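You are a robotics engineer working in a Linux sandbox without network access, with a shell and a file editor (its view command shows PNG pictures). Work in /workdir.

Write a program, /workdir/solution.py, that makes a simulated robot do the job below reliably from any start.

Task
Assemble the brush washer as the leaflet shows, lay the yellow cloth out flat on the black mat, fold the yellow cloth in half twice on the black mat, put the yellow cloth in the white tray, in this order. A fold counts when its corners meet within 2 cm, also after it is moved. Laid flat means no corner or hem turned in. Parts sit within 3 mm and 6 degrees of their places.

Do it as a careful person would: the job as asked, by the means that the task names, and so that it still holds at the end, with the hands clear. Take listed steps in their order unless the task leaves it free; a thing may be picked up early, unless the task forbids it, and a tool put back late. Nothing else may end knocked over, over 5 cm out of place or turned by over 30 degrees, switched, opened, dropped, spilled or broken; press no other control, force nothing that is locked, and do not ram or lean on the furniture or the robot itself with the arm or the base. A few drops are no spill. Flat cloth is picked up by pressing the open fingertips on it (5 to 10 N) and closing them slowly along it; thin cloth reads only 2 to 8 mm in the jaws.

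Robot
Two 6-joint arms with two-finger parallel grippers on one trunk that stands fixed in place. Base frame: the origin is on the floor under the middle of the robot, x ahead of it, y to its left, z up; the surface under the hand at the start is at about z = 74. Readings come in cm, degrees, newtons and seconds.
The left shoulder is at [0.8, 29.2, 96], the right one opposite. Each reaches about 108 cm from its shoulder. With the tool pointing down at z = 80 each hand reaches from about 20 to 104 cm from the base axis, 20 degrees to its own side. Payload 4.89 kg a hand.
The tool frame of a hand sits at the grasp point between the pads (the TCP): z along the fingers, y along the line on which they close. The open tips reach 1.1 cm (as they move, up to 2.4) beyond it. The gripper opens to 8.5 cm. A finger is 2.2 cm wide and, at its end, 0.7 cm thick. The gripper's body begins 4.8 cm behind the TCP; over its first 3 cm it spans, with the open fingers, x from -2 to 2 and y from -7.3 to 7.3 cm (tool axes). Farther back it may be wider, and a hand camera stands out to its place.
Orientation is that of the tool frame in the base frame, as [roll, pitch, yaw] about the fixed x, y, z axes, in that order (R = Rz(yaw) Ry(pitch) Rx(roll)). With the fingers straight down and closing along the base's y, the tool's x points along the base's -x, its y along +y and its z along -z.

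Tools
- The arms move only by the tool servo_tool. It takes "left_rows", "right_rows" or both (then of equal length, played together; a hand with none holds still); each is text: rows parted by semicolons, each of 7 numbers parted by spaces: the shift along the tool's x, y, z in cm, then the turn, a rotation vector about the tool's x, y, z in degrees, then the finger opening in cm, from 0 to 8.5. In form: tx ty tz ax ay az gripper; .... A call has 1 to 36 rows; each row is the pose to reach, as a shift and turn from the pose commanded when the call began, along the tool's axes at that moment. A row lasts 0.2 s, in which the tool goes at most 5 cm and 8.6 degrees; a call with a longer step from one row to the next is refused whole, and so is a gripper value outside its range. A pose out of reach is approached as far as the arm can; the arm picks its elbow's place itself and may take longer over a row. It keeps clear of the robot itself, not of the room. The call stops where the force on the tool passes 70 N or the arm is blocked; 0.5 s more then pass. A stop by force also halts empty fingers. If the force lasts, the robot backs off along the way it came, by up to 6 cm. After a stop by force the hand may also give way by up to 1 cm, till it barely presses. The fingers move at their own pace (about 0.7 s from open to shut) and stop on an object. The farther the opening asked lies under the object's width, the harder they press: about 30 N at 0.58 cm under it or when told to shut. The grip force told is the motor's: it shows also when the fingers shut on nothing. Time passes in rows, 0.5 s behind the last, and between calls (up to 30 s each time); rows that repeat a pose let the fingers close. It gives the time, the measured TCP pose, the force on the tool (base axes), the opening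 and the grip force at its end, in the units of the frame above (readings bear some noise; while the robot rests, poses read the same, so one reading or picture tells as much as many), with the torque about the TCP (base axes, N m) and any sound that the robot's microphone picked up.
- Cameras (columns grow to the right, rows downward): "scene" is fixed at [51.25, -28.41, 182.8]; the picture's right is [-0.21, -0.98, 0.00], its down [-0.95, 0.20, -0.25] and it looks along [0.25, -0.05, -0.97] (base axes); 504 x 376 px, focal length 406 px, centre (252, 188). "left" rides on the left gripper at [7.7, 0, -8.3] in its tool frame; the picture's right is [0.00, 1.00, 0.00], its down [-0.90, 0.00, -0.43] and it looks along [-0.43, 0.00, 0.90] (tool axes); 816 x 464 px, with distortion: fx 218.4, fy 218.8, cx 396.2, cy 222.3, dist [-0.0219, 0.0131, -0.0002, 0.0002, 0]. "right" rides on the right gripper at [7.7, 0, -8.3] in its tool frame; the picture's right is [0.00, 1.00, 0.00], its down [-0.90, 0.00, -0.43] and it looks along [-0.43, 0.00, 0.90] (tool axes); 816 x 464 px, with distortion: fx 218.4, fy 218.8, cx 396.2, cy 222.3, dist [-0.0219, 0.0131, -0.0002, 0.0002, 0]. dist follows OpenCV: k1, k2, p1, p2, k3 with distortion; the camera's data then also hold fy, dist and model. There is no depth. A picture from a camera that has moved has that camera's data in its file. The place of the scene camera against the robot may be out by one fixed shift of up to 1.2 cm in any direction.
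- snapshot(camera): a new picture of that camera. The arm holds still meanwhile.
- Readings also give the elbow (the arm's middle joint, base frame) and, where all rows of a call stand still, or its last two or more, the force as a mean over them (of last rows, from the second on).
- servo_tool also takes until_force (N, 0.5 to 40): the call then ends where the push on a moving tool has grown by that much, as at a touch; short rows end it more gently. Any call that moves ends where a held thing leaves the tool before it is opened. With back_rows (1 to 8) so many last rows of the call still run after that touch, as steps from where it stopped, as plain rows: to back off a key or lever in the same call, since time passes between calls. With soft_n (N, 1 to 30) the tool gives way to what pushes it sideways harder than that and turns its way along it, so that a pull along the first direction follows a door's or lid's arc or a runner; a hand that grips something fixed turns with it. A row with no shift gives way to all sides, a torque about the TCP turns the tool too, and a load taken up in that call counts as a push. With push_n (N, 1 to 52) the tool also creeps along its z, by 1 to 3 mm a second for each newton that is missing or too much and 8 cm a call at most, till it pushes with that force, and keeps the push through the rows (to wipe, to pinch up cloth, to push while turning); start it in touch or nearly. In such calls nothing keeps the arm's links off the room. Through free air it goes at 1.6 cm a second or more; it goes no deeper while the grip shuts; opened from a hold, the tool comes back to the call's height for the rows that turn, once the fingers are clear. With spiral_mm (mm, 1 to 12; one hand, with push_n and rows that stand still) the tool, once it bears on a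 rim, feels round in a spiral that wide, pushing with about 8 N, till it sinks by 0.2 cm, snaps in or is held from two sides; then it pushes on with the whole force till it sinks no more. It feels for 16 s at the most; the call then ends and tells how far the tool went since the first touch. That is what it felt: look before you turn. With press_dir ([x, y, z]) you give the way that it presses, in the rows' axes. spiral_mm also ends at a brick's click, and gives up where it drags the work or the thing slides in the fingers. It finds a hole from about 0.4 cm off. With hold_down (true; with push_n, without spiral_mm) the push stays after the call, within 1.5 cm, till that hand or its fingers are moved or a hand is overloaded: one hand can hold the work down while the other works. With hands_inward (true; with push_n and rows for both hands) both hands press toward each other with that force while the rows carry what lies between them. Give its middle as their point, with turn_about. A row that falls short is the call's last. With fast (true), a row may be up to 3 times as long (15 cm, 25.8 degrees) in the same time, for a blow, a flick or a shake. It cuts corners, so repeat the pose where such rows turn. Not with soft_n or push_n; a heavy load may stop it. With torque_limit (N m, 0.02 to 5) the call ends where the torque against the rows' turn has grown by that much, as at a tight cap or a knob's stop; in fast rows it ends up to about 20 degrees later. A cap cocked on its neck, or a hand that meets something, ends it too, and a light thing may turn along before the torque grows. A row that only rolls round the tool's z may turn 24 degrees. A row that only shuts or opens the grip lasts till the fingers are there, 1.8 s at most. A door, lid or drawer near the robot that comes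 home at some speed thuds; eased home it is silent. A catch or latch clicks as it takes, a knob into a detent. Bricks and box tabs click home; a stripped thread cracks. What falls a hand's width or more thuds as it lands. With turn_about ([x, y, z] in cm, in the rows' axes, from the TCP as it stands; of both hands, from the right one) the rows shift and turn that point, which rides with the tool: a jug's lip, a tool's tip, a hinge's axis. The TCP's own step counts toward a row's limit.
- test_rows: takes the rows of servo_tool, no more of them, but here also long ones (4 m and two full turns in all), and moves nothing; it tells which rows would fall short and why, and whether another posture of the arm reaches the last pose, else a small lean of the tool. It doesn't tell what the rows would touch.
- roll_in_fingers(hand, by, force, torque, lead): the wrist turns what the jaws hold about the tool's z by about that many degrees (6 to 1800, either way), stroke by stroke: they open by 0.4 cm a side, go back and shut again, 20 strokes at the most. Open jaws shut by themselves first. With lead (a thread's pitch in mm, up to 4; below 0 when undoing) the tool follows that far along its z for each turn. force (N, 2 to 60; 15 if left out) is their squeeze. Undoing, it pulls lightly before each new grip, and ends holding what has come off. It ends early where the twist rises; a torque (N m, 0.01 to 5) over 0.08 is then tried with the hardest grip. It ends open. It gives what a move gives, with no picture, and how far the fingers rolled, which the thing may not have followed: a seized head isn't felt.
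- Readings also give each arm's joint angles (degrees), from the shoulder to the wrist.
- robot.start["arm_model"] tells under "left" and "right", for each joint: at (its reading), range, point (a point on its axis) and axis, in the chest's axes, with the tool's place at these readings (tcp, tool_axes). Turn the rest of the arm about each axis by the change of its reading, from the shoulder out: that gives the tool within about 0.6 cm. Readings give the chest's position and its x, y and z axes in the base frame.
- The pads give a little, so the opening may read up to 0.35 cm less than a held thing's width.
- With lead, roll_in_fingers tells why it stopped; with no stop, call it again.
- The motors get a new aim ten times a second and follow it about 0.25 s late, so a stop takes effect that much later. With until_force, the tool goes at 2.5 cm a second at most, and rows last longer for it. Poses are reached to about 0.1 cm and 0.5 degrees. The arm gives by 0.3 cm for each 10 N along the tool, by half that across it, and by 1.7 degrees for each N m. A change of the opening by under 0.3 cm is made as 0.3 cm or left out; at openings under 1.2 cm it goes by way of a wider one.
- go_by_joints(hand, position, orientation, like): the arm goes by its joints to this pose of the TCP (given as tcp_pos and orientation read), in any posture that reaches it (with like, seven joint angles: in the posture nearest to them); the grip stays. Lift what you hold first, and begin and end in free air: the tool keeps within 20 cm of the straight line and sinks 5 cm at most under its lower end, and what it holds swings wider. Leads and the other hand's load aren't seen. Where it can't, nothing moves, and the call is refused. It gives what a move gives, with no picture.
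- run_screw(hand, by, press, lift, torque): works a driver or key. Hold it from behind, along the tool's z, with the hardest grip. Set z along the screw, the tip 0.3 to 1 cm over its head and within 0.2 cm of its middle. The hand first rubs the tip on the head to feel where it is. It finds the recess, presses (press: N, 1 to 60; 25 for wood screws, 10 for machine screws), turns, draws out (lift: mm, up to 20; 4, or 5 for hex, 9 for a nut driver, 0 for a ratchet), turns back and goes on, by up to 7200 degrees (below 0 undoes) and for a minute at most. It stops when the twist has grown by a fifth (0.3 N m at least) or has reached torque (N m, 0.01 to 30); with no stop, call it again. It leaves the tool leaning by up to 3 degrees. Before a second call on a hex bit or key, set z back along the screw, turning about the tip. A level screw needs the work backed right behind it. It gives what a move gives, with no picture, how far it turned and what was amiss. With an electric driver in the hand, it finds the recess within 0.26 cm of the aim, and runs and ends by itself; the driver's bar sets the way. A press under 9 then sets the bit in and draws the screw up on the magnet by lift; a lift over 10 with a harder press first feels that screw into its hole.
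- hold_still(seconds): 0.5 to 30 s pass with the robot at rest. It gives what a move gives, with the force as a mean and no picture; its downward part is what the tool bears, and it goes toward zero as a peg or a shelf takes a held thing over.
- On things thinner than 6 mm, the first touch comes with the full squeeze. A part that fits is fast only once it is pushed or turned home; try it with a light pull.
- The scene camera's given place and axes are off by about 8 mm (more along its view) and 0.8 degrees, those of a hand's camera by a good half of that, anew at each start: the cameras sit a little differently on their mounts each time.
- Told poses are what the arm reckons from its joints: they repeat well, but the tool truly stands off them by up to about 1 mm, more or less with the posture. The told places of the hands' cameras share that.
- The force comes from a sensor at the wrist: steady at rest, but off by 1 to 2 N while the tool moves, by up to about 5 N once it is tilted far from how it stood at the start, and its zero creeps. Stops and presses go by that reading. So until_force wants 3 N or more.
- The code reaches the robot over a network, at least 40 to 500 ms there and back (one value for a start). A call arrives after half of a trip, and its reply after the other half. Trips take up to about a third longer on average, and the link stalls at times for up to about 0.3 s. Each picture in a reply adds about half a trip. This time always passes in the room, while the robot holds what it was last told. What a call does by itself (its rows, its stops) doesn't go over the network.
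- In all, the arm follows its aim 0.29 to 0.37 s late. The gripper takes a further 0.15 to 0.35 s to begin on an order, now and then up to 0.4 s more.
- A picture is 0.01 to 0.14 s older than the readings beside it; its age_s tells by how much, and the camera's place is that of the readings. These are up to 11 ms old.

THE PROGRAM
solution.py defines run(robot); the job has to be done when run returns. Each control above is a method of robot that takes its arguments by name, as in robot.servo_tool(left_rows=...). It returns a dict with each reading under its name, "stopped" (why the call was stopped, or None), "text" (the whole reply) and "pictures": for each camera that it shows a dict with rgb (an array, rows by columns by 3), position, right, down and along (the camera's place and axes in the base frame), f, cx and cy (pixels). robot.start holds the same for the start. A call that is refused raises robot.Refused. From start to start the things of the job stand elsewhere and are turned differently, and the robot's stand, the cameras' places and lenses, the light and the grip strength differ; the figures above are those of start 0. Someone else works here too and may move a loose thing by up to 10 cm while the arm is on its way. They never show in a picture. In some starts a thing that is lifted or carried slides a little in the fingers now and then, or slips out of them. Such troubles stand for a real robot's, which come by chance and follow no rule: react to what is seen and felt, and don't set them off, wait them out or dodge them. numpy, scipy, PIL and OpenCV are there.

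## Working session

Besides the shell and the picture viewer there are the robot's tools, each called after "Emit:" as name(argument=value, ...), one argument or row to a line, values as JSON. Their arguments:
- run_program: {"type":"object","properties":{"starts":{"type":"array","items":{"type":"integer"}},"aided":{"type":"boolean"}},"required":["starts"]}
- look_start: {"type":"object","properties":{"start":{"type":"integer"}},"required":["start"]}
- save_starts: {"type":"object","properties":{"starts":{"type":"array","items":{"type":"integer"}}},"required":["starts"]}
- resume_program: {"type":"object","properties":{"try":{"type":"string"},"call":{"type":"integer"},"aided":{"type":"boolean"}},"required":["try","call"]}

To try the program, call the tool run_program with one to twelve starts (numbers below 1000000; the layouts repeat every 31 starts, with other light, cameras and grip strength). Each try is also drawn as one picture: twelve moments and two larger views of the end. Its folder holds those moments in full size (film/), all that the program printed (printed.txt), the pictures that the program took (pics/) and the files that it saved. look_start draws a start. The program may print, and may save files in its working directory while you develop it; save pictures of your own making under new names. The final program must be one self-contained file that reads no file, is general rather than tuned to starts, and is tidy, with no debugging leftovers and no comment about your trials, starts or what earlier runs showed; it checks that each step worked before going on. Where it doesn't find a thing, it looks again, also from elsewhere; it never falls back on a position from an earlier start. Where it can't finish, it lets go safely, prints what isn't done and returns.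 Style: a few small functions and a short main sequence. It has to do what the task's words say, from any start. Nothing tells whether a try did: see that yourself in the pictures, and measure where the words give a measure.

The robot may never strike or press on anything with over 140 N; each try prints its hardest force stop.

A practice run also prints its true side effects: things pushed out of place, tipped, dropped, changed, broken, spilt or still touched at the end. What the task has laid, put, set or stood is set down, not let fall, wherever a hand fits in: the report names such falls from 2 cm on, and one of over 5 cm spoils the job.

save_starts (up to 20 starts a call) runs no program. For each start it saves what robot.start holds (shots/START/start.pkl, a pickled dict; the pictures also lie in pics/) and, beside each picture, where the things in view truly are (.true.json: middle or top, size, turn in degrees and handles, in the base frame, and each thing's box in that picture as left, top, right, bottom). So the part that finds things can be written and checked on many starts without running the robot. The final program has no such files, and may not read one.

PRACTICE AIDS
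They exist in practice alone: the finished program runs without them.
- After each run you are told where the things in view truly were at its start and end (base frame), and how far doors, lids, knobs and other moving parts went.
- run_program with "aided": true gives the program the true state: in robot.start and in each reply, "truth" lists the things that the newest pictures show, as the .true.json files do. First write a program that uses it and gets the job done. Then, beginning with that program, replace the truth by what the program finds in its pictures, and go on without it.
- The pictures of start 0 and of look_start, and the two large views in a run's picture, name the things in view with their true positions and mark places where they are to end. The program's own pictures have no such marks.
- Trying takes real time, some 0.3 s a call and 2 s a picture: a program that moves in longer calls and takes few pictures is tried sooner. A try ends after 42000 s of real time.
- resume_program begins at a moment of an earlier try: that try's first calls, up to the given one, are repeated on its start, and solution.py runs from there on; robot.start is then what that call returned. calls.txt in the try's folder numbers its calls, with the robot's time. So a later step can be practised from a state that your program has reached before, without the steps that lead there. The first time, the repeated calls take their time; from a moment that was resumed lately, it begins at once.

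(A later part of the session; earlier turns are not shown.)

View /workdir/viz/a.png

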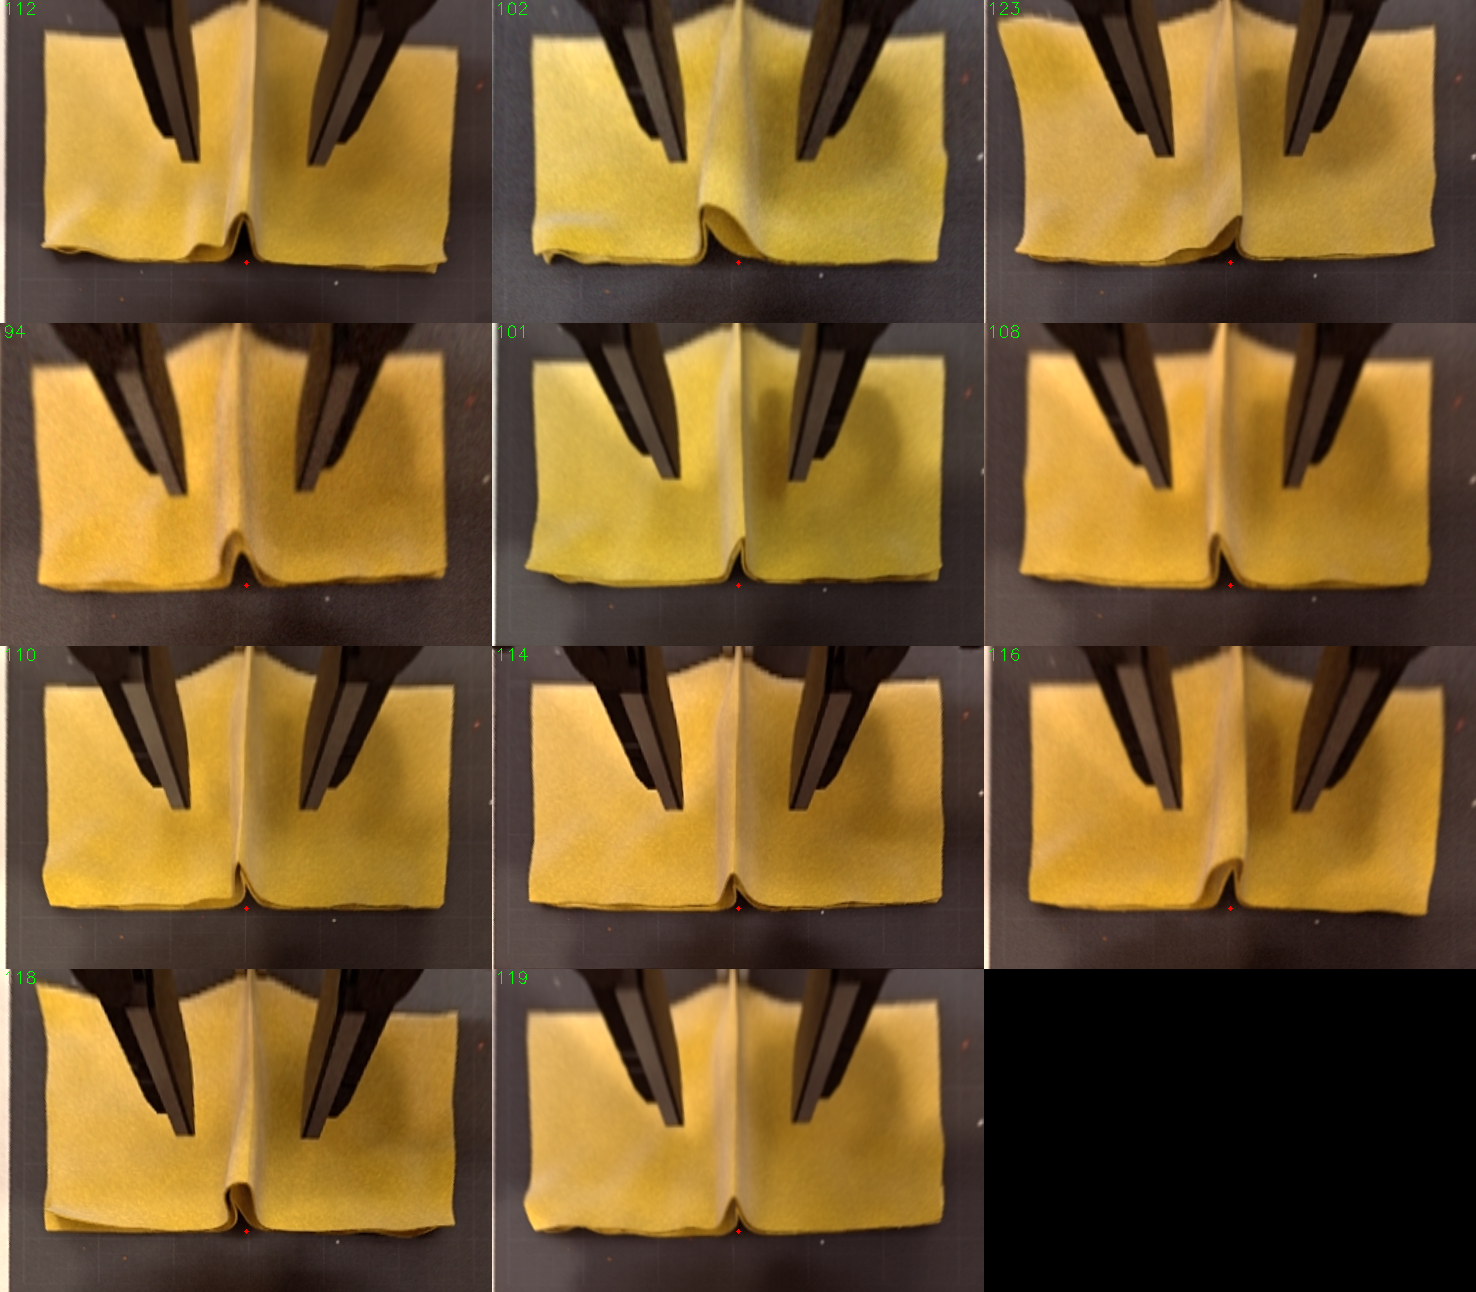

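```bash
cd /workdir; wc -l src/*.py; cat src/00_head*.py src/20_parts_vision.py
```

```text
   46 src/00_head.py
  136 src/10_view.py
  169 src/15_rig.py
  174 src/20_parts_vision.py
  304 src/30_assembly.py
   81 src/40_cloth_vision.py
  221 src/50_pinch.py
  291 src/60_cloth.py
   12 src/90_main.py
 1434 total
"""Assemble the brush washer, lay the cloth flat, fold it twice and put it in the tray.

Lengths are in cm and angles in degrees, in the base frame; a heading is an angle about z.
"""
import contextlib
import itertools
import re

import cv2
import numpy as np
from scipy.optimize import least_squares
from scipy.spatial.transform import Rotation as Rot

LEFT, RIGHT = HANDS = ('left', 'right')
UP = np.array([0.0, 0.0, 1.0])
TABLE_Z = 74.0
MAT_Z = TABLE_Z + 0.2
MAT_SIZE = np.array([40.0, 42.0])


class Failed(Exception):
    """A step did not work out."""


def unit(heading):
    return np.array([np.cos(np.radians(heading)), np.sin(np.radians(heading)), 0.0])


def heading_of(v):
    return np.degrees(np.arctan2(v[1], v[0]))


def wrap(angle, period=360):
    return (angle + period / 2) % period - period / 2


def spin(heading):
    return Rot.from_euler('z', heading, degrees=True)


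def at_height(p, z):
    return np.array([p[0], p[1], z], float)


def apart(a, b):
    return np.hypot(a[0] - b[0], a[1] - b[1])


# ---------------------------------------------------------------- finding the washer's parts

def lightness(rgb):
    return np.log(rgb.mean(-1) + 10)


def fine_lines(rgb):
    light = lightness(rgb)
    fine = abs(light - cv2.GaussianBlur(light, (0, 0), 0.7))
    return cv2.GaussianBlur(fine / (fine + 0.005), (0, 0), 1.5)


def tealness(rgb):
    return np.clip((rgb[..., 1] - rgb[..., 0]) / (rgb[..., 1] + 20), 0, 0.3)


def orangeness(rgb):
    return np.clip((rgb[..., 0] - 1.5 * rgb[..., 1] - 15) / (rgb[..., 0] + 20), 0, 0.12)


class Part:
    """A rigid part made of boxes (x0, x1, y0, y1, z0, z1) about the middle of its foot.

    `pattern` holds the patches (x0, x1, y0, y1, value) that `shade` shows on the plane at height `face`.
    """

    def __init__(self, name, boxes, shade, face, pattern, symmetry):
        self.name, self.shade, self.face, self.pattern, self.symmetry = name, shade, face, pattern, symmetry
        self.boxes = np.array(boxes, float).reshape(-1, 3, 2)
        self.size = np.ptp(self.boxes, axis=(0, 2))
        points, along = [], []
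        for box, k, sides in itertools.product(self.boxes, range(3), itertools.product((0, 1), repeat=2)):
            a, b = np.eye(3)[[(k + 1) % 3, (k + 2) % 3]]
            start = a * box[(k + 1) % 3, sides[0]] + b * box[(k + 2) % 3, sides[1]]
            p = start + np.arange(box[k, 0] + 0.2, box[k, 1] - 0.1, 0.3)[:, None] * np.eye(3)[k]
            filled = sum(self.distance(p + 0.01 * (i * a + j * b)) <= 0 for i in (-1, 1) for j in (-1, 1))
            points += list(p[filled % 2 == 1])
            along += [np.eye(3)[k]] * int((filled % 2).sum())
        self.edges, self.along = np.array(points), np.array(along)

    def distance(self, points):
        out = np.maximum(self.boxes[..., 0] - points[:, None], points[:, None] - self.boxes[..., 1])
        return np.linalg.norm(np.maximum(out, 0), axis=2).min(1)

    def hides(self, points, eye):
        """Which points the part hides from the eye; both in the part's own frame."""
        t = (self.boxes[None] - points[:, None, :, None]) / (eye - points + 1e-9)[:, None, :, None]
        enter, leave = np.maximum(t.min(3).max(2), 0.004), t.max(3).min(2)
        return (leave > enter + 0.001).any(1)

    def turned(self, rotvec):
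        """The part of one colour laid on another side: as a part of its own, and its pose in that part's frame."""
        turn = Rot.from_rotvec(rotvec, degrees=True)
        boxes = np.sort(turn.as_matrix().round() @ self.boxes, 2)
        low, high = boxes.min((0, 2)), boxes.max((0, 2))
        foot, (x, y, z) = -at_height((low + high) / 2, low[2]), (high - low) / (2, 2, 1)
        pattern = [(-x - 1, x + 1, -y - 1, y + 1, 0), (-x, x, -y, y, 1)]
        return Part(self.name, boxes + foot[:, None], self.shade, z, pattern, 180), foot, turn


BASE = Part('base', [(-5.5, 5.5, -3.4, 3.4, 0, 1), (-5.5, 5.5, -3.4, -2.73, 1, 2.2), (-5.5, 5.5, 2.73, 3.4, 1, 2.2),
                     (-5.5, -4.73, -2.73, 2.73, 1, 2.2), (0.73, 2.6, -2.73, 2.73, 1, 2.2),
                     (4.06, 5.5, -2.73, 2.73, 1, 2.2)], lightness, 2.2,
            [(-5.8, 5.8, -3.7, 3.7, 0.5), (-5.5, 5.5, -3.4, 3.4, 0), (-4.7, 0.7, -2.7, 2.7, -0.7),
             (-4, 0, -2, 2, -0.3), (2.6, 4.1, -2.7, 2.7, -0.8)], 360)
TANK = Part('tank', [(-2.7, 2.7, -2.7, 2.7, 0, 0.3), (-2.7, 2.7, -2.7, -2.4, 0.3, 4.4), (-2.7, 2.7, 2.4, 2.7, 0.3, 4.4),
                     (-2.7, -2.4, -2.4, 2.4, 0.3, 4.4), (2.4, 2.7, -2.4, 2.4, 0.3, 4.4)], tealness, 4.4,
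            [(-3.5, 3.5, -3.5, 3.5, 0), (-2.7, 2.7, -2.7, 2.7, 1)], 90)
PLATE = Part('plate', [(-2.3, 2.3, -2.3, 2.3, 0, 0.45), (-0.3, 0.3, -0.8, 0.8, 0.45, 5.8), (-1.95, -0.8, -2, 2, 0.45, 0.5),
                       (0.8, 1.95, -2, 2, 0.45, 0.5)], fine_lines, 0.5,
             [(-3.5, 3.5, -3.5, 3.5, 0), (-2.4, 2.4, -2.4, 2.4, 1), (-0.7, 0.7, -2.1, 2.1, 0.4)], 180)
REST = Part('rest', [(-0.7, 0.7, -2.7, 2.7, 0, 3.3)] + [(-0.7, 0.7, y - 0.35, y + 0.35, 3.3, 4.1)
                                                        for y in (-2.35, -0.78, 0.78, 2.35)], orangeness, 3.6,
            [(-1.8, 1.8, -3.6, 3.6, 0), (-0.7, 0.7, -2.7, 2.7, 1)], 180)
PARTS = (BASE, TANK, PLATE, REST)
POSTURES = {part: [part.turned(np.multiply(axis, 90)) for axis in axes]
            for part, axes in ((TANK, ((0, 0, 0), (1, 0, 0))), (REST, ((0, 0, 0), (1, 0, 0), (0, 1, 0))))}
TRAY = Part('tray', [(-11, 11, y - 0.2, y + 0.2, 0, 2) for y in (-10.8, 10.8)]
            + [(x - 0.2, x + 0.2, -10.6, 10.6, 0, 2) for x in (-10.8, 10.8)], fine_lines, 2.0,
            [(-r, r, -r, r, value) for r, value in ((12.2, 0), (11.3, 1), (10.2, 0.4), (9.3, 0), (8, np.nan))], 90)


def match_pattern(part, views, low, high, foot=TABLE_Z):
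    """The best places of the part's pattern between two corners, each as (match, position, heading)."""
    plan = Plan(np.array(low[:2]) - 5, np.array(high[:2]) + 5, foot + part.face, 0.15)
    maps = [(part.shade(rgb), seen) for rgb, seen in map(plan.draw, views)]
    count = sum(seen.astype(np.float32) for _, seen in maps)
    if part.shade is lightness:
        blur = lambda m: cv2.GaussianBlur(m.astype(np.float32), (0, 0), 25)
        maps = [(m - blur(m * seen) / (blur(seen) + 1e-3), seen) for m, seen in maps]
    image = (sum(m * seen for m, seen in maps) / np.maximum(count, 1)).astype(np.float32)
    allowed = (count > 0) & (plan.points[..., :2] >= low[:2]).all(2) & (plan.points[..., :2] <= high[:2]).all(2)
    n = int(np.hypot(*part.pattern[0][1:4:2]) / plan.cell)
    x, y = np.mgrid[-n:n + 1, -n:n + 1] * plan.cell
    turns, matches = range(0, part.symmetry, 5), []
    for turn in turns:
        (c, s, _), pattern = unit(turn), np.full(x.shape, np.nan, np.float32)
        u, v = c * x + s * y, c * y - s * x
        for x0, x1, y0, y1, value in part.pattern:
            pattern[(u > x0) & (u < x1) & (v > y0) & (v < y1)] = value
        window = np.isfinite(pattern) / np.isfinite(pattern).sum()
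        pattern = np.nan_to_num((pattern - np.nanmean(pattern)) / np.nanstd(pattern))
        spread = cv2.filter2D(image ** 2, -1, window) - cv2.filter2D(image, -1, window) ** 2
        matches.append(cv2.filter2D(image, -1, pattern * window) / np.sqrt(np.maximum(spread, 0) + 0.02 ** 2))
    best, which = np.max(matches, 0) * allowed, np.argmax(matches, 0)
    tops = np.argwhere((best == cv2.dilate(best, np.ones((11, 11)))) & (best > 0.3))
    return sorted(((best[i, j], at_height(plan.points[i, j], foot), turns[which[i, j]]) for i, j in tops),
                  key=lambda top: -top[0])[:12]


def edge_steps(part, view, position, rotation, others):
    """The part's edge points that show, their pixels and normals, and how the colour steps across each."""
    points = rotation.apply(part.edges) + position
    shown = view.clear(view.pixels(points), 4)
    for thing, p, r in [(part, position, rotation), *others]:
        shown &= ~thing.hides(r.inv().apply(points - p), r.inv().apply(view.eye - p))
    if shown.sum() < 8:
        return None
    uv, normals = view.normals(points[shown], rotation.apply(part.along[shown]))
    rgb = cv2.GaussianBlur(np.log(view.profiles(uv, normals, 20)[1] + 15), (1, 3), 0)
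    step = np.linalg.norm(rgb[:, 3:] - rgb[:, :-3], axis=2)
    return points[shown], uv, normals, np.sqrt(step / (step + 0.5)).astype(np.float32)


def fit_edges(part, views, position, rotation, span, others=()):
    """Shift and turn the part till its edges lie on edges in the views: (support, contrast, position, rotation)."""
    grid = np.array(list(itertools.product(np.linspace(-1, 1, 13), repeat=3)))
    for width in (span, span / 4):
        total, support = np.zeros(len(grid)), []
        for view in views:
            if steps := edge_steps(part, view, position, rotation, others):
                points, uv, normals, strength = steps
                moves = [unit(0), unit(90), np.cross(UP, points - position) / 3]
                slope = np.array([((view.pixels(points + width * m) - uv) * normals).sum(1) for m in moves])
                columns = (2 * grid @ slope + (strength.shape[1] - 1) / 2).astype(np.float32)
                rows = np.broadcast_to(np.arange(len(uv), dtype=np.float32), columns.shape).copy()
                total += cv2.remap(strength, columns, rows, cv2.INTER_CUBIC, borderMode=cv2.BORDER_REPLICATE).sum(1)
                middle = strength.shape[1] // 2
                support += list(strength[:, middle - 1:middle + 1].mean(1) > np.median(strength, axis=1) * 1.3)
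        if not support:
            return 0, 0, position, rotation
        change = grid[total.argmax()] * width
        position, rotation = position + at_height(change, 0), spin(np.degrees(change[2] / 3)) * rotation
    return np.mean(support), total.max() / len(support), position, rotation


def gap(points, radii, things):
    return min([(part.distance(r.inv().apply(points - p)) - radii).min() for part, p, r in things], default=99)


def find_part(part, views, low, high, others=()):
    """The standing part's likeliest pose between two corners: (confidence, position, rotation)."""
    found = [(0, None, None)]
    for match, position, turn in match_pattern(part, views, low, high):
        if gap(position[None], 0, others) > part.size[:2].min() / 2 and found[-1][0] < 0.8:
            support, _, position, rotation = fit_edges(part, views, position, spin(turn), 0.6, others)
            found.append(((support + match) / 2, position, rotation))
    return max(found, key=lambda f: f[0])


def find_posture(part, views, low, high, others):
    """As find_part, but the part may have toppled, even onto the base: the pose whose edges stand out most."""
    found = [(0, 0, None, None)]
    for (shape, foot, turn), on_base in itertools.product(POSTURES[part], (False, True)):
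        places = [place for place in match_pattern(shape, views, low, high, TABLE_Z + on_base * BASE.face)
                  if on_base == (gap(at_height(place[1], TABLE_Z + 0.1)[None], 0, others) == 0)]
        for (match, position, heading), flip in itertools.product(places[:2], (0, 180)):
            rotation = spin(heading + flip)
            for span in (0.8, 0.3):
                support, contrast, position, rotation = fit_edges(shape, views, position, rotation, span, others)
            found.append((contrast, (support + match) / 2, position + rotation.apply(foot), rotation * turn))
    return max(found, key=lambda f: f[0])[1:]
```

```bash
cd /workdir; cat src/30_assembly.py src/90_main.py
```

```text
# ---------------------------------------------------------------- assembling the washer

SEATS = {TANK: ((-2.0, 0, 1.0), 1.2), PLATE: ((-2.0, 0, 1.3), 4.1), REST: ((3.33, 0, 1.0), 1.2)}
GRIPS = {BASE: [((0, 0, 1.0), 90, 6.8), ((3.1, 0, 2.3), 0, 4.8)],
         TANK: [((0, 0, 2.9), 90, 5.4), ((0, 0, 2.9), 0, 5.4)],
         PLATE: [((0, 0, 4.8), 90, 1.6), ((0, 0, 4.8), 0, 0.6)],
         REST: [((0, 0, 3.1), 0, 1.4), ((0, 0, 2.8), 90, 5.4)]}
SURE, IN_SEAT = 0.57, 0.47
HOVER = 2.0


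def hand_balls(pose):
    """Centres and radii of balls that fill the fingers (the first twelve), the gripper, the camera and the wrist."""
    half, sides = pose.opening / 2, (-1, 1)
    end = FINGER - 0.018 * pose.opening ** 2
    balls = [(0.75 * x, y * (half + 0.35), end - z, 0.35) for x in sides for y in sides for z in (0.35, 1.7, 3.2)]
    balls += [(0, y * (half + 1.2), end - 5, 1.3) for y in sides] + [(0, y * (half / 2 + 3.2), -6.8, 2) for y in sides]
    balls = np.array(balls + [(0, 0, -6.8, 2), (0, 0, -12, 4.2), (7.7, 0, -9.3, 2.8), (0, 0, -24.2, 12)])
    return pose.tcp + pose.rotation.apply(balls[:, :3]), balls[:, 3]


def outline(part, position, rotation):
    return position + rotation.apply(part.edges)


def carrying(thing, pose, goal):
    """The pose in which a hand that has the thing at `pose` has it at the goal."""
    turn = goal[2] * thing[2].inv()
    return Pose.of(goal[1] + turn.apply(pose.tcp - thing[1]), turn * pose.rotation, pose.opening)


def carried(thing, pose, then):
    """Where a thing held at `pose` is once the hand is at `then`."""
    turn = then.rotation * pose.rotation.inv()
    return thing[0], then.tcp + turn.apply(thing[1] - pose.tcp), turn * thing[2]


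class Washer:
    """The washer's parts, each as (part, position, rotation), and the steps that put them together."""

    def __init__(self, rig, mat, views):
        self.rig, self.mat, self.things, self.seated, self.base_ready = rig, mat, {}, [], False
        self.last_seen, self.misses = dict.fromkeys(PARTS, mat[:2] + (0, 26)), dict.fromkeys(PARTS, 0)
        self.glances = itertools.cycle((0, 15, -15, 8, -8))
        self.low, self.high = mat[:2] + (-26, 10), mat[:2] + (21.5, 54)
        for part in (TANK, REST, BASE, PLATE):
            self.sight(part, views, self.low, self.high)

    def besides(self, part):
        return [thing for thing in self.things.values() if thing[0] is not part]

    def sight(self, part, views, low, high, find=find_part):
        confidence, position, rotation = find(part, views, low, high, self.besides(part))
        if confidence > SURE:
            self.things[part] = (part, position, rotation)
        return confidence > SURE

    def forget(self, part):
        self.last_seen[part] = outline(*self.things.pop(part)).mean(0)[:2]

    def refit(self, thing, views, span=0.3):
        """How well the views bear out the thing's pose, and the thing in the pose that they show."""
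        support, _, position, rotation = fit_edges(thing[0], views, *thing[1:], span, self.besides(thing[0]))
        return support, (thing[0], position, rotation)

    def views_of(self, place):
        """Two views of a place, from sides that differ a little from one time to the next."""
        hand = LEFT if place[1] > self.mat[1] + 33 else RIGHT
        place, turn = np.minimum(at_height(place, FREE_Z), (self.mat[0] + 10, 99, 199)), next(self.glances)
        return [self.rig.look_from(hand, place, heading + turn) for heading in ((70, 200) if hand == LEFT else (150, 280))]

    def search(self, part, near):
        """Look for a loose part, first near a place and then all over the table; how it lies takes a closer look."""
        find = find_posture if part in POSTURES else find_part
        for place in [near[:2]] + [self.mat[:2] + offset for offset in ((-10, 32), (8, 32), (-10, 18), (8, 18), (0, 44))]:
            low, high = np.maximum(place - 15, self.low), np.minimum(place + 15, self.high)
            if self.sight(part, self.views_of(place), low, high, find) and part in POSTURES:
                self.forget(part)
                place = self.last_seen[part]
                self.sight(part, self.views_of(place), place - 4, place + 4, find)
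            if part in self.things:
                return
        raise Failed(f'the {part.name} was not found')

    def seats(self, part):
        _, position, rotation = self.things[BASE]
        return [(part, position + rotation.apply(SEATS[part][0]), rotation * spin(turn))
                for turn in range(0, 360, part.symmetry)]

    def free_spots(self, part, wanted, count):
        """The best places on the table with the wanted room, in easy reach; the base keeps away from the mat."""
        def cost(spot):
            room = min([gap(outline(*spot), 0, self.besides(part))]
                       + [gap(outline(*thing), 0, [spot]) for thing in self.besides(part)])
            x, y = spot[1][:2] - self.mat[:2]
            return abs(x + 9) / 12 + (part is BASE) * max(36 - y, 0) / 2 - min(room, wanted) + 9 * (room < 1.5)

        spots = sorted(((part, at_height(self.mat[:2] + (x, y), TABLE_Z), spin(turn)) for x in range(-14, 8, 3)
                        for y in range(25, 42, 4) for turn in range(0, 360, 45)), key=cost)
        limit = cost(spots[0]) + wanted / 5
        return [spot for spot in spots[:count] if cost(spot) < limit]

    def trouble(self, hand, pose, part, place):
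        """How awkward a pose is for a hand that has the part at a place; furniture stands behind and to the left."""
        if not (reaches(hand, pose) and reaches(hand, pose.moved(8 * UP))):
            return np.inf
        points, radii = hand_balls(pose)
        beside = (points[16:, :2] + radii[16:, None] > self.mat[:2] + (2, 48)).all(1)
        room = min(gap(points, radii, self.besides(part)), (points[16:, 2] - radii[16:] - 4.5 * beside).min() - TABLE_Z - 2)
        behind = (points[:-1, 0] + radii[:-1]).max() - max(self.high[0] - 3, place[0] + 3)
        return np.linalg.norm(pose.lean) / 10 + 10 * max(0.7 - room, 0) ** 2 + 30 * (room < 0) + max(behind, 0)

    def grasps(self, part):
        """The ways to grip the part as it lies, each as (rank, pose, width); misses change the favourite."""
        _, position, rotation = self.things[part]
        floor = outline(*self.things[part])[:, 2].min()
        for rank, (point, turn, width) in enumerate(GRIPS[part]):
            closing, middle = rotation.apply(unit(turn)), position + rotation.apply(point)
            tip = at_height(middle, max(middle[2] - 1.2, floor - 0.1))
            for side, lean in itertools.product((-90, 90), range(-60, 61, 4)) if abs(closing[2]) < 0.5 else ():
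                ahead = unit(heading_of(closing) + side)
                pose = Pose(tip + ahead * np.radians(lean), heading_of(ahead), lean * ahead, min(width + 2, 8.5))
                yield (rank + self.misses[part] // 2) % 2, pose, width

    def plan(self, part, goals):
        """The handiest way to take the part to one of the goals: (hand, grasp, width, goal)."""
        thing, best = self.things[part], (25, None)
        for (rank, grasp, width), hand in itertools.product(self.grasps(part), HANDS):
            cost = 2 * rank + self.trouble(hand, grasp, part, thing[1]) + arm_at(hand, grasp)[0] / 100
            for goal in goals if cost < best[0] else ():
                release = carrying(thing, grasp, goal).but(opening=width + 0.8)
                if np.linalg.norm(release.lean) > 61:
                    break
                total = cost + self.trouble(hand, release, part, goal[1]) + (goal[2] * thing[2].inv()).magnitude() / 5
                if total < best[0]:
                    best = (total, (hand, grasp, width, goal))
        if best[1] is None:
            raise Failed(f'no hand can get at the {part.name}')
        return best[1]

    def pick(self, part, hand, grasp, width):
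        """Look once more from just above, then grip the part; returns it as it is held."""
        rig, before = self.rig, self.things[part]
        above = grasp.but(tip=at_height(grasp.tip, TABLE_Z + 7.5))
        viewing = above.but(lean=above.lean / max(np.linalg.norm(above.lean) / 20, 1))
        rig.travel({hand: viewing, other(hand): PARKED[other(hand)]})
        support, (_, position, _) = self.refit(before, [rig.look(hand)])
        if support < SURE:
            raise Failed(f'the {part.name} has moved')
        shift = (position - before[1]) / 2
        rig.go({hand: above.moved(shift)})
        if rig.go({hand: grasp.moved(shift)}, until_force=8):
            raise Failed(f'the fingers met something at the {part.name}')
        rig.play({hand: [rig.pose(hand).but(opening=max(width + extra, 0)) for extra in (0.7, 0.3, -0.1, -0.7, -0.7)]})
        if not -0.35 < rig.width(hand) - width < 0.2:
            raise Failed(f'the {part.name} was not gripped')
        return part, before[1] + shift, before[2]

    def carry(self, hand, thing, goal, height):
        """Carry the thing, as low as the other parts allow, to that height over its goal; returns it there."""
        start = suited(hand, self.rig.pose(hand))
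        end = suited(hand, carrying(thing, start, goal).moved(height * UP))
        obstacles = self.besides(thing[0])
        for z in np.arange(end.tip[2], end.tip[2] + 9):
            way = [pose.but(tip=at_height(pose.tip, z)) for pose in (start, end)]
            poses = [way[0].toward(way[1], share) for share in np.linspace(0.1, 0.9, 17)]
            swept = np.vstack([outline(*carried(thing, start, pose)) for pose in poses])
            room = min(gap(swept, 0, obstacles), swept[:, 2].min() - TABLE_Z + 0.3)
            if room > HOVER - 0.3 and min(gap(*hand_balls(pose), obstacles) for pose in poses) > 0.75:
                break
        self.rig.go(*({hand: pose} for pose in way + [end]), step=2)
        return carried(thing, start, self.rig.pose(hand))

    def touch_down(self, hand, pose, drop):
        """Go to the pose and down from there till something bears; returns the height of that touch."""
        self.rig.go({hand: pose}, step=1.5)
        self.rig.go({hand: pose.moved(-drop * UP)}, step=0.3, until_force=4)
        return self.bearing_height(hand)

    def bearing_height(self, hand):
        return self.rig.pose(hand).tip[2] + 0.006 * self.rig.readings[hand + '_ft_force'][2]

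    def insert(self, hand, thing, goal):
        """Feel the rim first, since the part may have slid in the fingers; then sink it by the hole's depth."""
        rig, depth = self.rig, SEATS[thing[0]][1]
        above = carrying(thing, rig.pose(hand), goal).moved((depth + HOVER) * UP)
        rim = self.touch_down(hand, above.moved(self.things[BASE][2].apply([0.6, 0.5, 0])), HOVER + 0.9)
        if rim < above.tip[2] - HOVER - 0.5:
            raise Failed('the base is not where it was')
        rig.go({hand: rig.pose(hand).moved(0.7 * UP)})
        level = self.touch_down(hand, above.but(tip=at_height(above.tip, rim + 0.6)), depth + 1.2)
        press = dict(press_dir=above.rotation.inv().apply(-UP).round(3).tolist(), push_n=15)
        if rim - level < depth - 0.3:
            rig.play({hand: [rig.pose(hand)] * 3}, spiral_mm=4, **press)
        rig.play({hand: [rig.pose(hand)] * 4}, **press)
        if abs(rim - self.bearing_height(hand) - depth) > 0.4:
            raise Failed(f'the {thing[0].name} did not go home')

    def set_down(self, hand, thing, goal):
        thing = self.carry(hand, thing, goal, HOVER)
        self.touch_down(hand, self.rig.pose(hand), HOVER + 1.5)

    def let_go(self, hand, opening):
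        self.rig.set_opening(hand, min(opening, 8.5))
        pose = self.rig.pose(hand)
        self.rig.go({hand: pose.but(tip=at_height(pose.tip, FREE_Z))}, step=2)

    def move(self, part, plan, seat=False):
        """Take the part to the plan's goal; a part that will not go into its seat is put back on the table."""
        rig, (hand, grasp, width, goal) = self.rig, plan
        held = None
        try:
            held, grasp = self.pick(part, hand, grasp, width), rig.pose(hand)
            if seat:
                self.insert(hand, self.carry(hand, held, goal, SEATS[part][1] + HOVER), goal)
                self.seated.append(part)
            else:
                self.set_down(hand, held, goal)
            self.things[part] = goal
        except Failed:
            del self.things[part]
            self.misses[part] += 1
            if held and rig.width(hand) > width - 0.35:
                rig.go({hand: rig.pose(hand).moved(HOVER * UP)})
                self.set_down(hand, carried(held, grasp, rig.pose(hand)), held)
            raise
        finally:
            self.last_seen[part] = rig.pose(hand).tip
            self.let_go(hand, width + 0.8 if held else grasp.opening)

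    def stand_up(self, part):
        """Turn a toppled part upright; one that lies awkwardly is first laid elsewhere, in easier reach."""
        (_, position, rotation), spots = self.things[part], self.free_spots(part, 7, 48)
        try:
            plan = self.plan(part, spots)
        except Failed:
            lying = spin(-heading_of(rotation.apply(UP))) * rotation
            foot = np.array([-2, 0, -lying.apply(part.edges)[:, 2].min()])
            plan = self.plan(part, [(part, p + r.apply(foot), r * lying)
                                    for _, p, r in spots if r.apply(unit(0)) @ unit(215) > 0 and apart(p, position) > 4])
        self.move(part, plan)
        self.forget(part)

    def inspect(self):
        """Look at the base, wherever it is now, and note which parts are in their seats."""
        place = self.things[BASE][1]
        views = self.views_of(place)
        support, self.things[BASE] = self.refit(self.things[BASE], views, 0.6)
        if support < SURE:
            self.relocate(place, views)
        self.things[BASE] = self.refit(self.things[BASE], views, 0.2)[1]
        while self.seated:
            self.things.pop(self.seated.pop(), None)
        for part in SEATS:
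            seat = self.seats(part)[0]
            if part in self.things or fit_edges(part, views, *seat[1:], 0.15, self.besides(part))[1] < IN_SEAT:
                break
            self.things[part] = seat
            self.seated.append(part)

    def relocate(self, place, views):
        """Find a base that has been moved, by itself or else by the tank that sits in it."""
        for part in {BASE, *self.seated} & set(self.things):
            self.forget(part)
        for _, position, turn in match_pattern(TANK, views, place - 13, place + 13, TABLE_Z + 1)[:TANK in self.seated]:
            position, rotation = fit_edges(TANK, views, position, spin(turn), 0.6)[2:]
            self.things[TANK] = (TANK, position, rotation)
            bases = [(BASE, position - r.apply(SEATS[TANK][0]), r) for r in (rotation * spin(90 * k) for k in range(4))]
            self.things[BASE] = max((self.refit(base, views) for base in bases), key=lambda fit: fit[0])[1]
        if BASE not in self.things and not self.sight(BASE, views, place - 13, place + 13):
            self.search(BASE, place)

    def next_step(self):
        """Do the next step of the leaflet, or what has to come before it; returns whether none is left."""
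        if BASE not in self.things:
            self.search(BASE, self.last_seen[BASE])
        if self.base_ready:
            self.inspect()
        loose = [part for part in SEATS if part not in self.seated]
        lost = [part for part in loose if part not in self.things]
        toppled = [part for part, _, rotation in self.things.values() if rotation.apply(UP)[2] < 0.5]
        if lost:
            self.search(lost[0], self.last_seen[lost[0]])
        elif toppled:
            self.stand_up(toppled[0])
        elif not self.base_ready:
            x, y = self.things[BASE][1][:2] - self.mat[:2]
            if y < 36 or x > 6:
                self.move(BASE, self.plan(BASE, self.free_spots(BASE, 3.5, 12)))
            self.base_ready = True
        elif loose:
            self.move(loose[0], self.plan(loose[0], self.seats(loose[0])), seat=True)
        return not loose

    def assemble(self):
        for _ in range(32):
            try:
                if self.next_step():
                    return
            except Failed as problem:
                print('Trying again:', problem)
        raise Failed('the brush washer is not fully assembled, and the cloth has not been begun')


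def run(robot):
    rig = Rig(robot)
    try:
        mat, views = survey(rig)
        Washer(rig, mat, views).assemble()
        Cloth(rig, mat).fold_and_stow()
    except Failed as problem:
        print('The job is not done:', problem)
    with contextlib.suppress(Failed):
        rig.travel(PARKED)
```

```bash
cd /workdir; cat src/60_cloth.py
```

```text
# ---------------------------------------------------------------- spreading, folding and carrying the cloth

HANG, VEE, GUIDE = 31, 18, 0.3
BENT_TIP = (0, 1.35, 1.7)  # how short a corner may be, after so many strokes, to count as only bent down
FOLD_GRIP, PACKET_GRIP, HEM_GRIP = 0.26, 0.3, (0.38, 0.7)  # jaw readings with all layers caught


def inward_at(shape, corner):
    """The heading from a point of the outline into the cloth that lies round it."""
    ring = np.array([unit(heading) for heading in range(0, 360, 4)])
    outline = shape.points[:, :2].astype(np.float32)
    inside = [cv2.pointPolygonTest(outline, (corner + 5 * v)[:2].tolist(), False) > 0 for v in ring]
    return heading_of(ring[inside].sum(0))


def pair(left, right, twists):
    """Both hands with their tips at two points and their wrists apart; the cameras face outward, turned by the twists."""
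    axis = heading_of(right - left)
    lean = 1.2 * max(25 - apart(left, right), 0) * unit(axis)
    return {LEFT: Pose(left, axis + 180 - twists[0], lean), RIGHT: Pose(right, axis + twists[1], -lean)}


class Cloth:
    """The steps with the cloth. It is laid by drawing it up over the table's near edge, which smooths it."""

    def __init__(self, rig, mat):
        self.rig, self.mat = rig, at_height(mat, MAT_Z)
        self.near, self.left = mat[0] - MAT_SIZE[0] / 2, mat[1] + MAT_SIZE[1] / 2
        self.folds, self.misses, self.strokes = 0, 0, np.zeros(4, int)
        self.layered, self.curled = False, True

    def look(self, *places):
        """The cloth's shape, seen from over the first of the places, or else of the table, where it shows."""
        for place in (*places, *(self.mat + offset for offset in ((-3, 2, 0), (-3, -30, 0), (-3, 20, 0)))):
            with contextlib.suppress(Failed):
                points, cut_off = self.outline(place, (7, 0, 25), -8)
                if cut_off:
                    points, _ = self.outline((points.min(0) + points.max(0)) / 2, (2, 0, 27), 0)
                return Shape(points)
        raise Failed('the yellow cloth was not found')

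    def outline(self, place, offset, lean):
        """The cloth's outline round a place, and whether it runs out of the picture."""
        self.rig.travel({LEFT: Pose(self.mat + (-20, 50, 24), 110, opening=4),
                         RIGHT: Pose(at_height(place, MAT_Z) + offset, 180, (lean, 0, 0), 8.5)})
        view = self.rig.look(RIGHT)
        points = silhouette(view, place, 28, MAT_Z + 0.15 + 0.4 * (self.folds == 2))
        return points, abs(points - place)[:, :2].max() > 27 or not view.clear(view.pixels(points), 6).all()

    def by_turns(self, *choices):
        """The first choice, and another one after each miss."""
        return choices[self.misses % len(choices)]

    def check_held(self):
        if min(map(self.rig.width, HANDS)) < SOME_CLOTH - 0.03:
            raise Failed('the cloth slipped out of the fingers')

    def span(self):
        return apart(self.rig.pose(LEFT).tip, self.rig.pose(RIGHT).tip)

    def abreast(self, x, y, z, span, twists):
        left = np.array([self.near + x, y, MAT_Z + z])
        return {hand: sideways(hand, pose, 1.2) for hand, pose in pair(left, left - (0, span, 0), twists).items()}

    def hang(self, y, span):
        """Lift the held edge and swing it round till the cloth hangs from hands that are side by side."""
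        left, right = self.rig.pose(LEFT), self.rig.pose(RIGHT)
        axis = heading_of(right.tip - left.tip)
        twists = np.array([wrap(axis + 180 - left.heading), wrap(right.heading - axis)])
        square, ways = 180 * np.round(twists / 180), []
        for share in np.linspace(0, 1, 5):
            tip = at_height(left.tip + (np.array([self.near + 7, y, 0]) - left.tip) * share, MAT_Z + HANG - 14 * (1 - share))
            ways.append(pair(tip, tip + span * unit(axis + wrap(-90 - axis) * share), twists + (square - twists) * share))
        self.rig.go(*ways, step=3)
        self.check_held()
        return square

    def spread(self, grips):
        """Hang the cloth from two grips, pull its top edge taut and lay it on the mat."""
        rig, inset = self.rig, 0.7 * grips[LEFT].inner
        y, end = self.left - 2.5 - inset, CLOTH + 2.8 - inset
        pinch_pair(rig, grips)
        square = self.hang(y, np.clip(self.span(), 15, CLOTH - 2 * inset - 2))
        rig.go({RIGHT: rig.pose(RIGHT).moved((0, self.span() - 31, 0))}, step=0.4, until_force=3)
        span = self.span() - 0.5
        ways = [(-9, HANG, 0), (-9, 8, 0), (11.5, 4, -30), (end - 3, 2.5, -45), (end, 0.7, -45)]
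        rig.go(*(self.abreast(x, y, z, span, square + twist) for x, z, twist in ways), step=2.5)
        let_go(rig, {LEFT: 45, RIGHT: -45}, grips[LEFT].inner + 0.8, push_n=5)

    def fetch(self, shape, point, goal):
        """With the right hand, draw a point of the outline low over the mat to a goal."""
        rig, inward = self.rig, inward_at(shape, point)
        pinch(rig, {RIGHT: Grip(RIGHT, point, inward, 230)})
        start = rig.pose(RIGHT)
        goal = start.but(tip=at_height(goal, MAT_Z + 0.7))
        rig.go({RIGHT: start.moved(1.2 * UP)}, {RIGHT: goal.moved(2 * UP)}, {RIGHT: goal}, step=2.5)
        let_go(rig, {RIGHT: inward + 180}, 4, push_n=5)

    def open_out(self, shape):
        """Spread the cloth from two neighbouring corners of its outline; where it lies in layers, by the top one."""
        left, right = extreme(shape.points, 125), extreme(shape.points, 235)
        if shape.share > 0.62:
            left, right = shape.tips[[0, 3]]
        elif apart(left, right) < 11:
            right = extreme(shape.points, 70)
        nearest = min(left, right, key=lambda point: point[0])
        if nearest[0] < self.near + 1:
            point = min(shape.points, key=lambda point: apart(point, (self.near + 9, nearest[1])))
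            return self.fetch(shape, point, (max(point[0], self.near + 7) + 8, point[1]))
        peel = dict(outer=1.2, inner=5.2, layers=2) if self.layered and shape.share < 0.62 else {}
        if peel and apart(left, right) < 19:
            self.layered = False
            pinch(self.rig, {RIGHT: Grip(RIGHT, left, inward_at(shape, left), 230, **peel)})
            return self.put_down()
        if not reaches(LEFT, Pose(left + 3 * unit(inward_at(shape, left)) + 2 * UP, 90)):
            return self.fetch(shape, left, (self.near + 6, self.left - 5))
        axis = heading_of(right - left)
        self.spread({LEFT: Grip(LEFT, left, inward_at(shape, left), axis + 180, **peel),
                     RIGHT: Grip(RIGHT, right, inward_at(shape, right), axis + 360, **peel)})
        self.layered, self.curled, self.strokes = not peel, True, np.zeros(4, int)

    def smooth(self, shape, corners):
        """Iron corners that are turned in, beginning behind the flap; a tip that stays short is bent down."""
        for k in corners:
            if shape.missing[k] < BENT_TIP[self.strokes[k]]:
                unroll(self.rig, shape.corners[k], shape.outward[k])
            else:
                way = np.clip(2 * shape.missing[k] + 2.5, 6.5, 12)
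                iron(self.rig, shape.corners[k] - way * unit(shape.outward[k]), shape.outward[k])
            self.strokes[k] += 1

    def put_down(self):
        """Draw whatever the hands still hold onto the mat and let go."""
        rig = self.rig
        holding = [hand for hand in HANDS if rig.opening[hand] == 0 and rig.width(hand) > SOME_CLOTH - 0.03]
        for hand in set(HANDS) - set(holding) if holding else ():
            with contextlib.suppress(Failed):
                rig.travel({hand: PARKED[hand]})
        low = all(rig.pose(hand).tip[2] < MAT_Z + 4 and rig.pose(hand).tip[0] > self.near for hand in holding)
        if len(holding) == 1 or not low:
            span = self.span() if len(holding) == 2 else 25
            y = self.left - (-8 if LEFT not in holding else 5 if RIGHT in holding else 12)
            end = 28 if LEFT in holding else 35
            lifted = {hand: rig.pose(hand).but(tip=at_height(rig.pose(hand).tip, MAT_Z + HANG)) for hand in holding}
            lefts = [np.array([self.near + x, y, MAT_Z + z]) for x, z in ((-7, HANG), (-7, 8), (end - 1, 3), (end, 1))]
            for way in [lifted] + [pair(left, left - (0, span, 0), (0, 0)) for left in lefts]:
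                with contextlib.suppress(Failed):
                    rig.go({hand: way[hand] for hand in holding}, step=2.5)
        for hand in holding:
            with contextlib.suppress(Failed):
                let_go(rig, {hand: 0}, 4)

    def fold(self, y):
        """Lift the cloth by both ends of its middle line, so that it hangs doubled, and lay it down like that."""
        rig = self.rig
        held = {hand: rig.pose(hand) for hand in HANDS}
        start = held[LEFT].tip
        turn = wrap(-90 - heading_of(held[RIGHT].tip - start))

        def hands(left, share=1):
            swing = spin(share * turn)
            return {hand: Pose(left + swing.apply(pose.tip - start) * (0.99, 0.99, 0), pose.heading + share * turn,
                               swing.apply(pose.lean)) for hand, pose in held.items()}

        ways = [np.array([self.near + x, y, MAT_Z + z]) for x, z in ((-7, 17), (-7, 6), (8, 4), (14, 2), (15, 1))]
        top = at_height(start, ways[0][2])
        rig.go(*(hands(top + (ways[0] - top) * share ** 2, share) for share in (0, 0.25, 0.5, 0.75)), *map(hands, ways), step=2.2)
        self.check_held()
        let_go(rig, {LEFT: 0, RIGHT: 0}, 3.5)
        self.folds += 1

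    def first_fold(self, shape):
        left, right = (shape.corners[[0, 1]] + shape.corners[[3, 2]]) / 2
        axis = heading_of(right - left)
        inset = self.by_turns(1.5, 1.9, 1.2)
        pinch_layers(self.rig, {LEFT: Ridge(LEFT, left, axis, 90, inset), RIGHT: Ridge(RIGHT, right, axis + 180, 270, inset)},
                     SOME_CLOTH)
        self.fold(self.left - 3)

    def raise_ridge(self, fold, hem):
        """Draw the pinched strip on till a ridge rises across it; the left fingers keep its crest in the middle."""
        rig, ahead = self.rig, unit(hem.inward)
        rig.travel({LEFT: hem.pose(4).backed(6)})
        for way, step in ((0.4, 1.2), (1.8, 0.4)):
            for grip in (hem, fold):
                grip.set_at(grip.point + way * ahead)
            rig.go({LEFT: hem.pose(4, GUIDE).moved(0.4 * ahead), RIGHT: fold.pose(0, 1.1)}, step=step, settle=1)
        rig.go({LEFT: hem.pose(4).backed(6).moved(ahead)})
        for _ in range(6):
            point, slack = hem_of(rig.look(LEFT), hem.point, hem.inward)
            hem.set_at(point)
            if slack > 2.8:
                return
            fold.set_at(fold.point + 0.5 * ahead)
            rig.go({RIGHT: fold.pose(0, 1.1)}, settle=1)

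    def second_fold(self, shape):
        """Take the strip by the middle of its fold and, at the hems, by the ridge that runs out from there."""
        rig, (near, far) = self.rig, (shape.corners[[0, 3]] + shape.corners[[1, 2]]) / 2
        axis = heading_of(far - near)
        fold = Ridge(RIGHT, far, axis + 180, 180, self.by_turns(1.1, 0.8, 1.5), 2, VEE)
        hem = Ridge(LEFT, near, axis, 180, 1.5, 2, VEE)
        pinch_layers(rig, {RIGHT: fold}, FOLD_GRIP)
        self.raise_ridge(fold, hem)
        rig.go({LEFT: hem.pose(6.5, 3)}, {LEFT: hem.pose(6.5, 0.5)}, step=1)
        rig.play({LEFT: [hem.pose(opening, 0.5) for opening in (*np.linspace(5.8, 1.2, 8), 0, 0, 0)]})
        if not HEM_GRIP[0] < rig.width(LEFT) < HEM_GRIP[1]:
            unpinch(rig, {LEFT: hem, RIGHT: fold})
            raise Failed('the fingers did not catch both hems in one crease')
        self.fold(self.left - 5)
        self.neaten(self.look())

    def neaten(self, shape):
        """Square the stack of corners and lay the top one down."""
        if shape.is_folded(2):
            tap(self.rig, shape.beside(0, 3, shape.turn + 180), shape.turn + 180, 2.0)
            shape = self.look()
            uncurl(self.rig, shape.tips[0], shape.outward[0], layers=4)

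    def find_tray(self):
        middle = self.mat + (0, -36, 0)
        views = [self.rig.look_from(RIGHT, middle + offset, heading)
                 for offset, heading in (((6, 3, 24), 180), ((-3, 3, 24), 100), ((-8, 3, 24), 20))]
        confidence, position, rotation = find_part(TRAY, views, middle[:2] - (16, 10), middle[:2] + (16, 12))
        if confidence < 0.65:
            raise Failed('the white tray was not found')
        return position, wrap(heading_of(rotation.apply(unit(0))), 90)

    def stow(self, shape):
        """Gather the closed end of the second fold, which holds all layers, and tow the packet into the tray."""
        rig, (tray, turn) = self.rig, self.find_tray()
        grip = Edge(RIGHT, shape.beside(2, 1, shape.turn - 90), shape.turn + 90, 180, inner=4.4, layers=4)
        pinch_layers(rig, {RIGHT: grip}, PACKET_GRIP if self.misses < 2 else SOME_CLOTH)
        now, middle, ways = rig.pose(RIGHT), shape.corners.mean(0), []
        first = heading_of(now.tip - middle)
        last = first - shape.turn + turn - 90
        end = tray + apart(now.tip, middle) * unit(last)
        frame = np.array([now.tip, now.tip + 12 * unit(first), end - 30 * unit(last - 5), end])
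        for t in np.linspace(0, 1, 25)[1:]:
            place = np.array([(1 - t) ** 3, 3 * t * (1 - t) ** 2, 3 * t ** 2 * (1 - t), t ** 3]) @ frame
            heading = heading_of(place - middle)
            middle = place - 7 * unit(heading)
            z = MAT_Z + np.interp(apart(place, end), (0, 2, 8, 20, 40), (1.2, 2, 4, 5, 3))
            lean = 2.2 * max(self.mat[1] - 34 - place[1], 0) * unit(-90)
            ways.append({RIGHT: Pose(at_height(place, z), now.heading + heading - first, lean)})
        rig.go(*ways, step=2)
        let_go(rig, {RIGHT: grip.inward + 180 + heading - first}, grip.inner + 0.5, push_n=5)
        shape = self.look(tray + (-3, 5, 0))
        if abs(spin(-turn).apply(shape.points - tray)[:, :2]).max() > 13 or not shape.is_folded(2, leeway=2):
            self.folds, self.layered = 0, True
            raise Failed('the cloth does not lie folded in the tray')
        with contextlib.suppress(Failed):
            uncurl(rig, shape.tips[3], shape.outward[3], layers=4)

    def next_step(self):
        """Look at the cloth and do what it needs next; returns whether it is in the tray."""
        shape = self.look()
        if self.folds and not shape.is_folded(self.folds):
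            print('The fold is not neat; the cloth is opened again.')
            self.folds, self.layered = 0, True
        turned_in = np.flatnonzero((shape.missing > 0.55) & (self.strokes < 2 + (shape.missing < BENT_TIP[2])))
        on_mat = (abs(shape.points - self.mat)[:, :2] < MAT_SIZE / 2 + 1.5).all()
        if self.folds == 2:
            self.stow(shape)
            return True
        if self.folds == 1:
            self.second_fold(shape)
        elif shape.share > 0.9 and len(turned_in):
            self.smooth(shape, turned_in)
        elif not (shape.is_whole() and on_mat and shape.missing.max() < 1.5):
            self.open_out(shape)
        elif self.curled:
            self.curled = False
            uncurl(self.rig, shape.tips[1], shape.outward[1])
        else:
            self.first_fold(shape)
        return False

    def fold_and_stow(self):
        for _ in range(40):
            try:
                if self.next_step():
                    return
                self.misses = 0
            except Failed as problem:
                print('Trying again:', problem)
                self.misses += 1
                self.put_down()
        raise Failed(f'the cloth is not {("laid flat and folded", "folded twice", "in the tray")[self.folds]}')
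```

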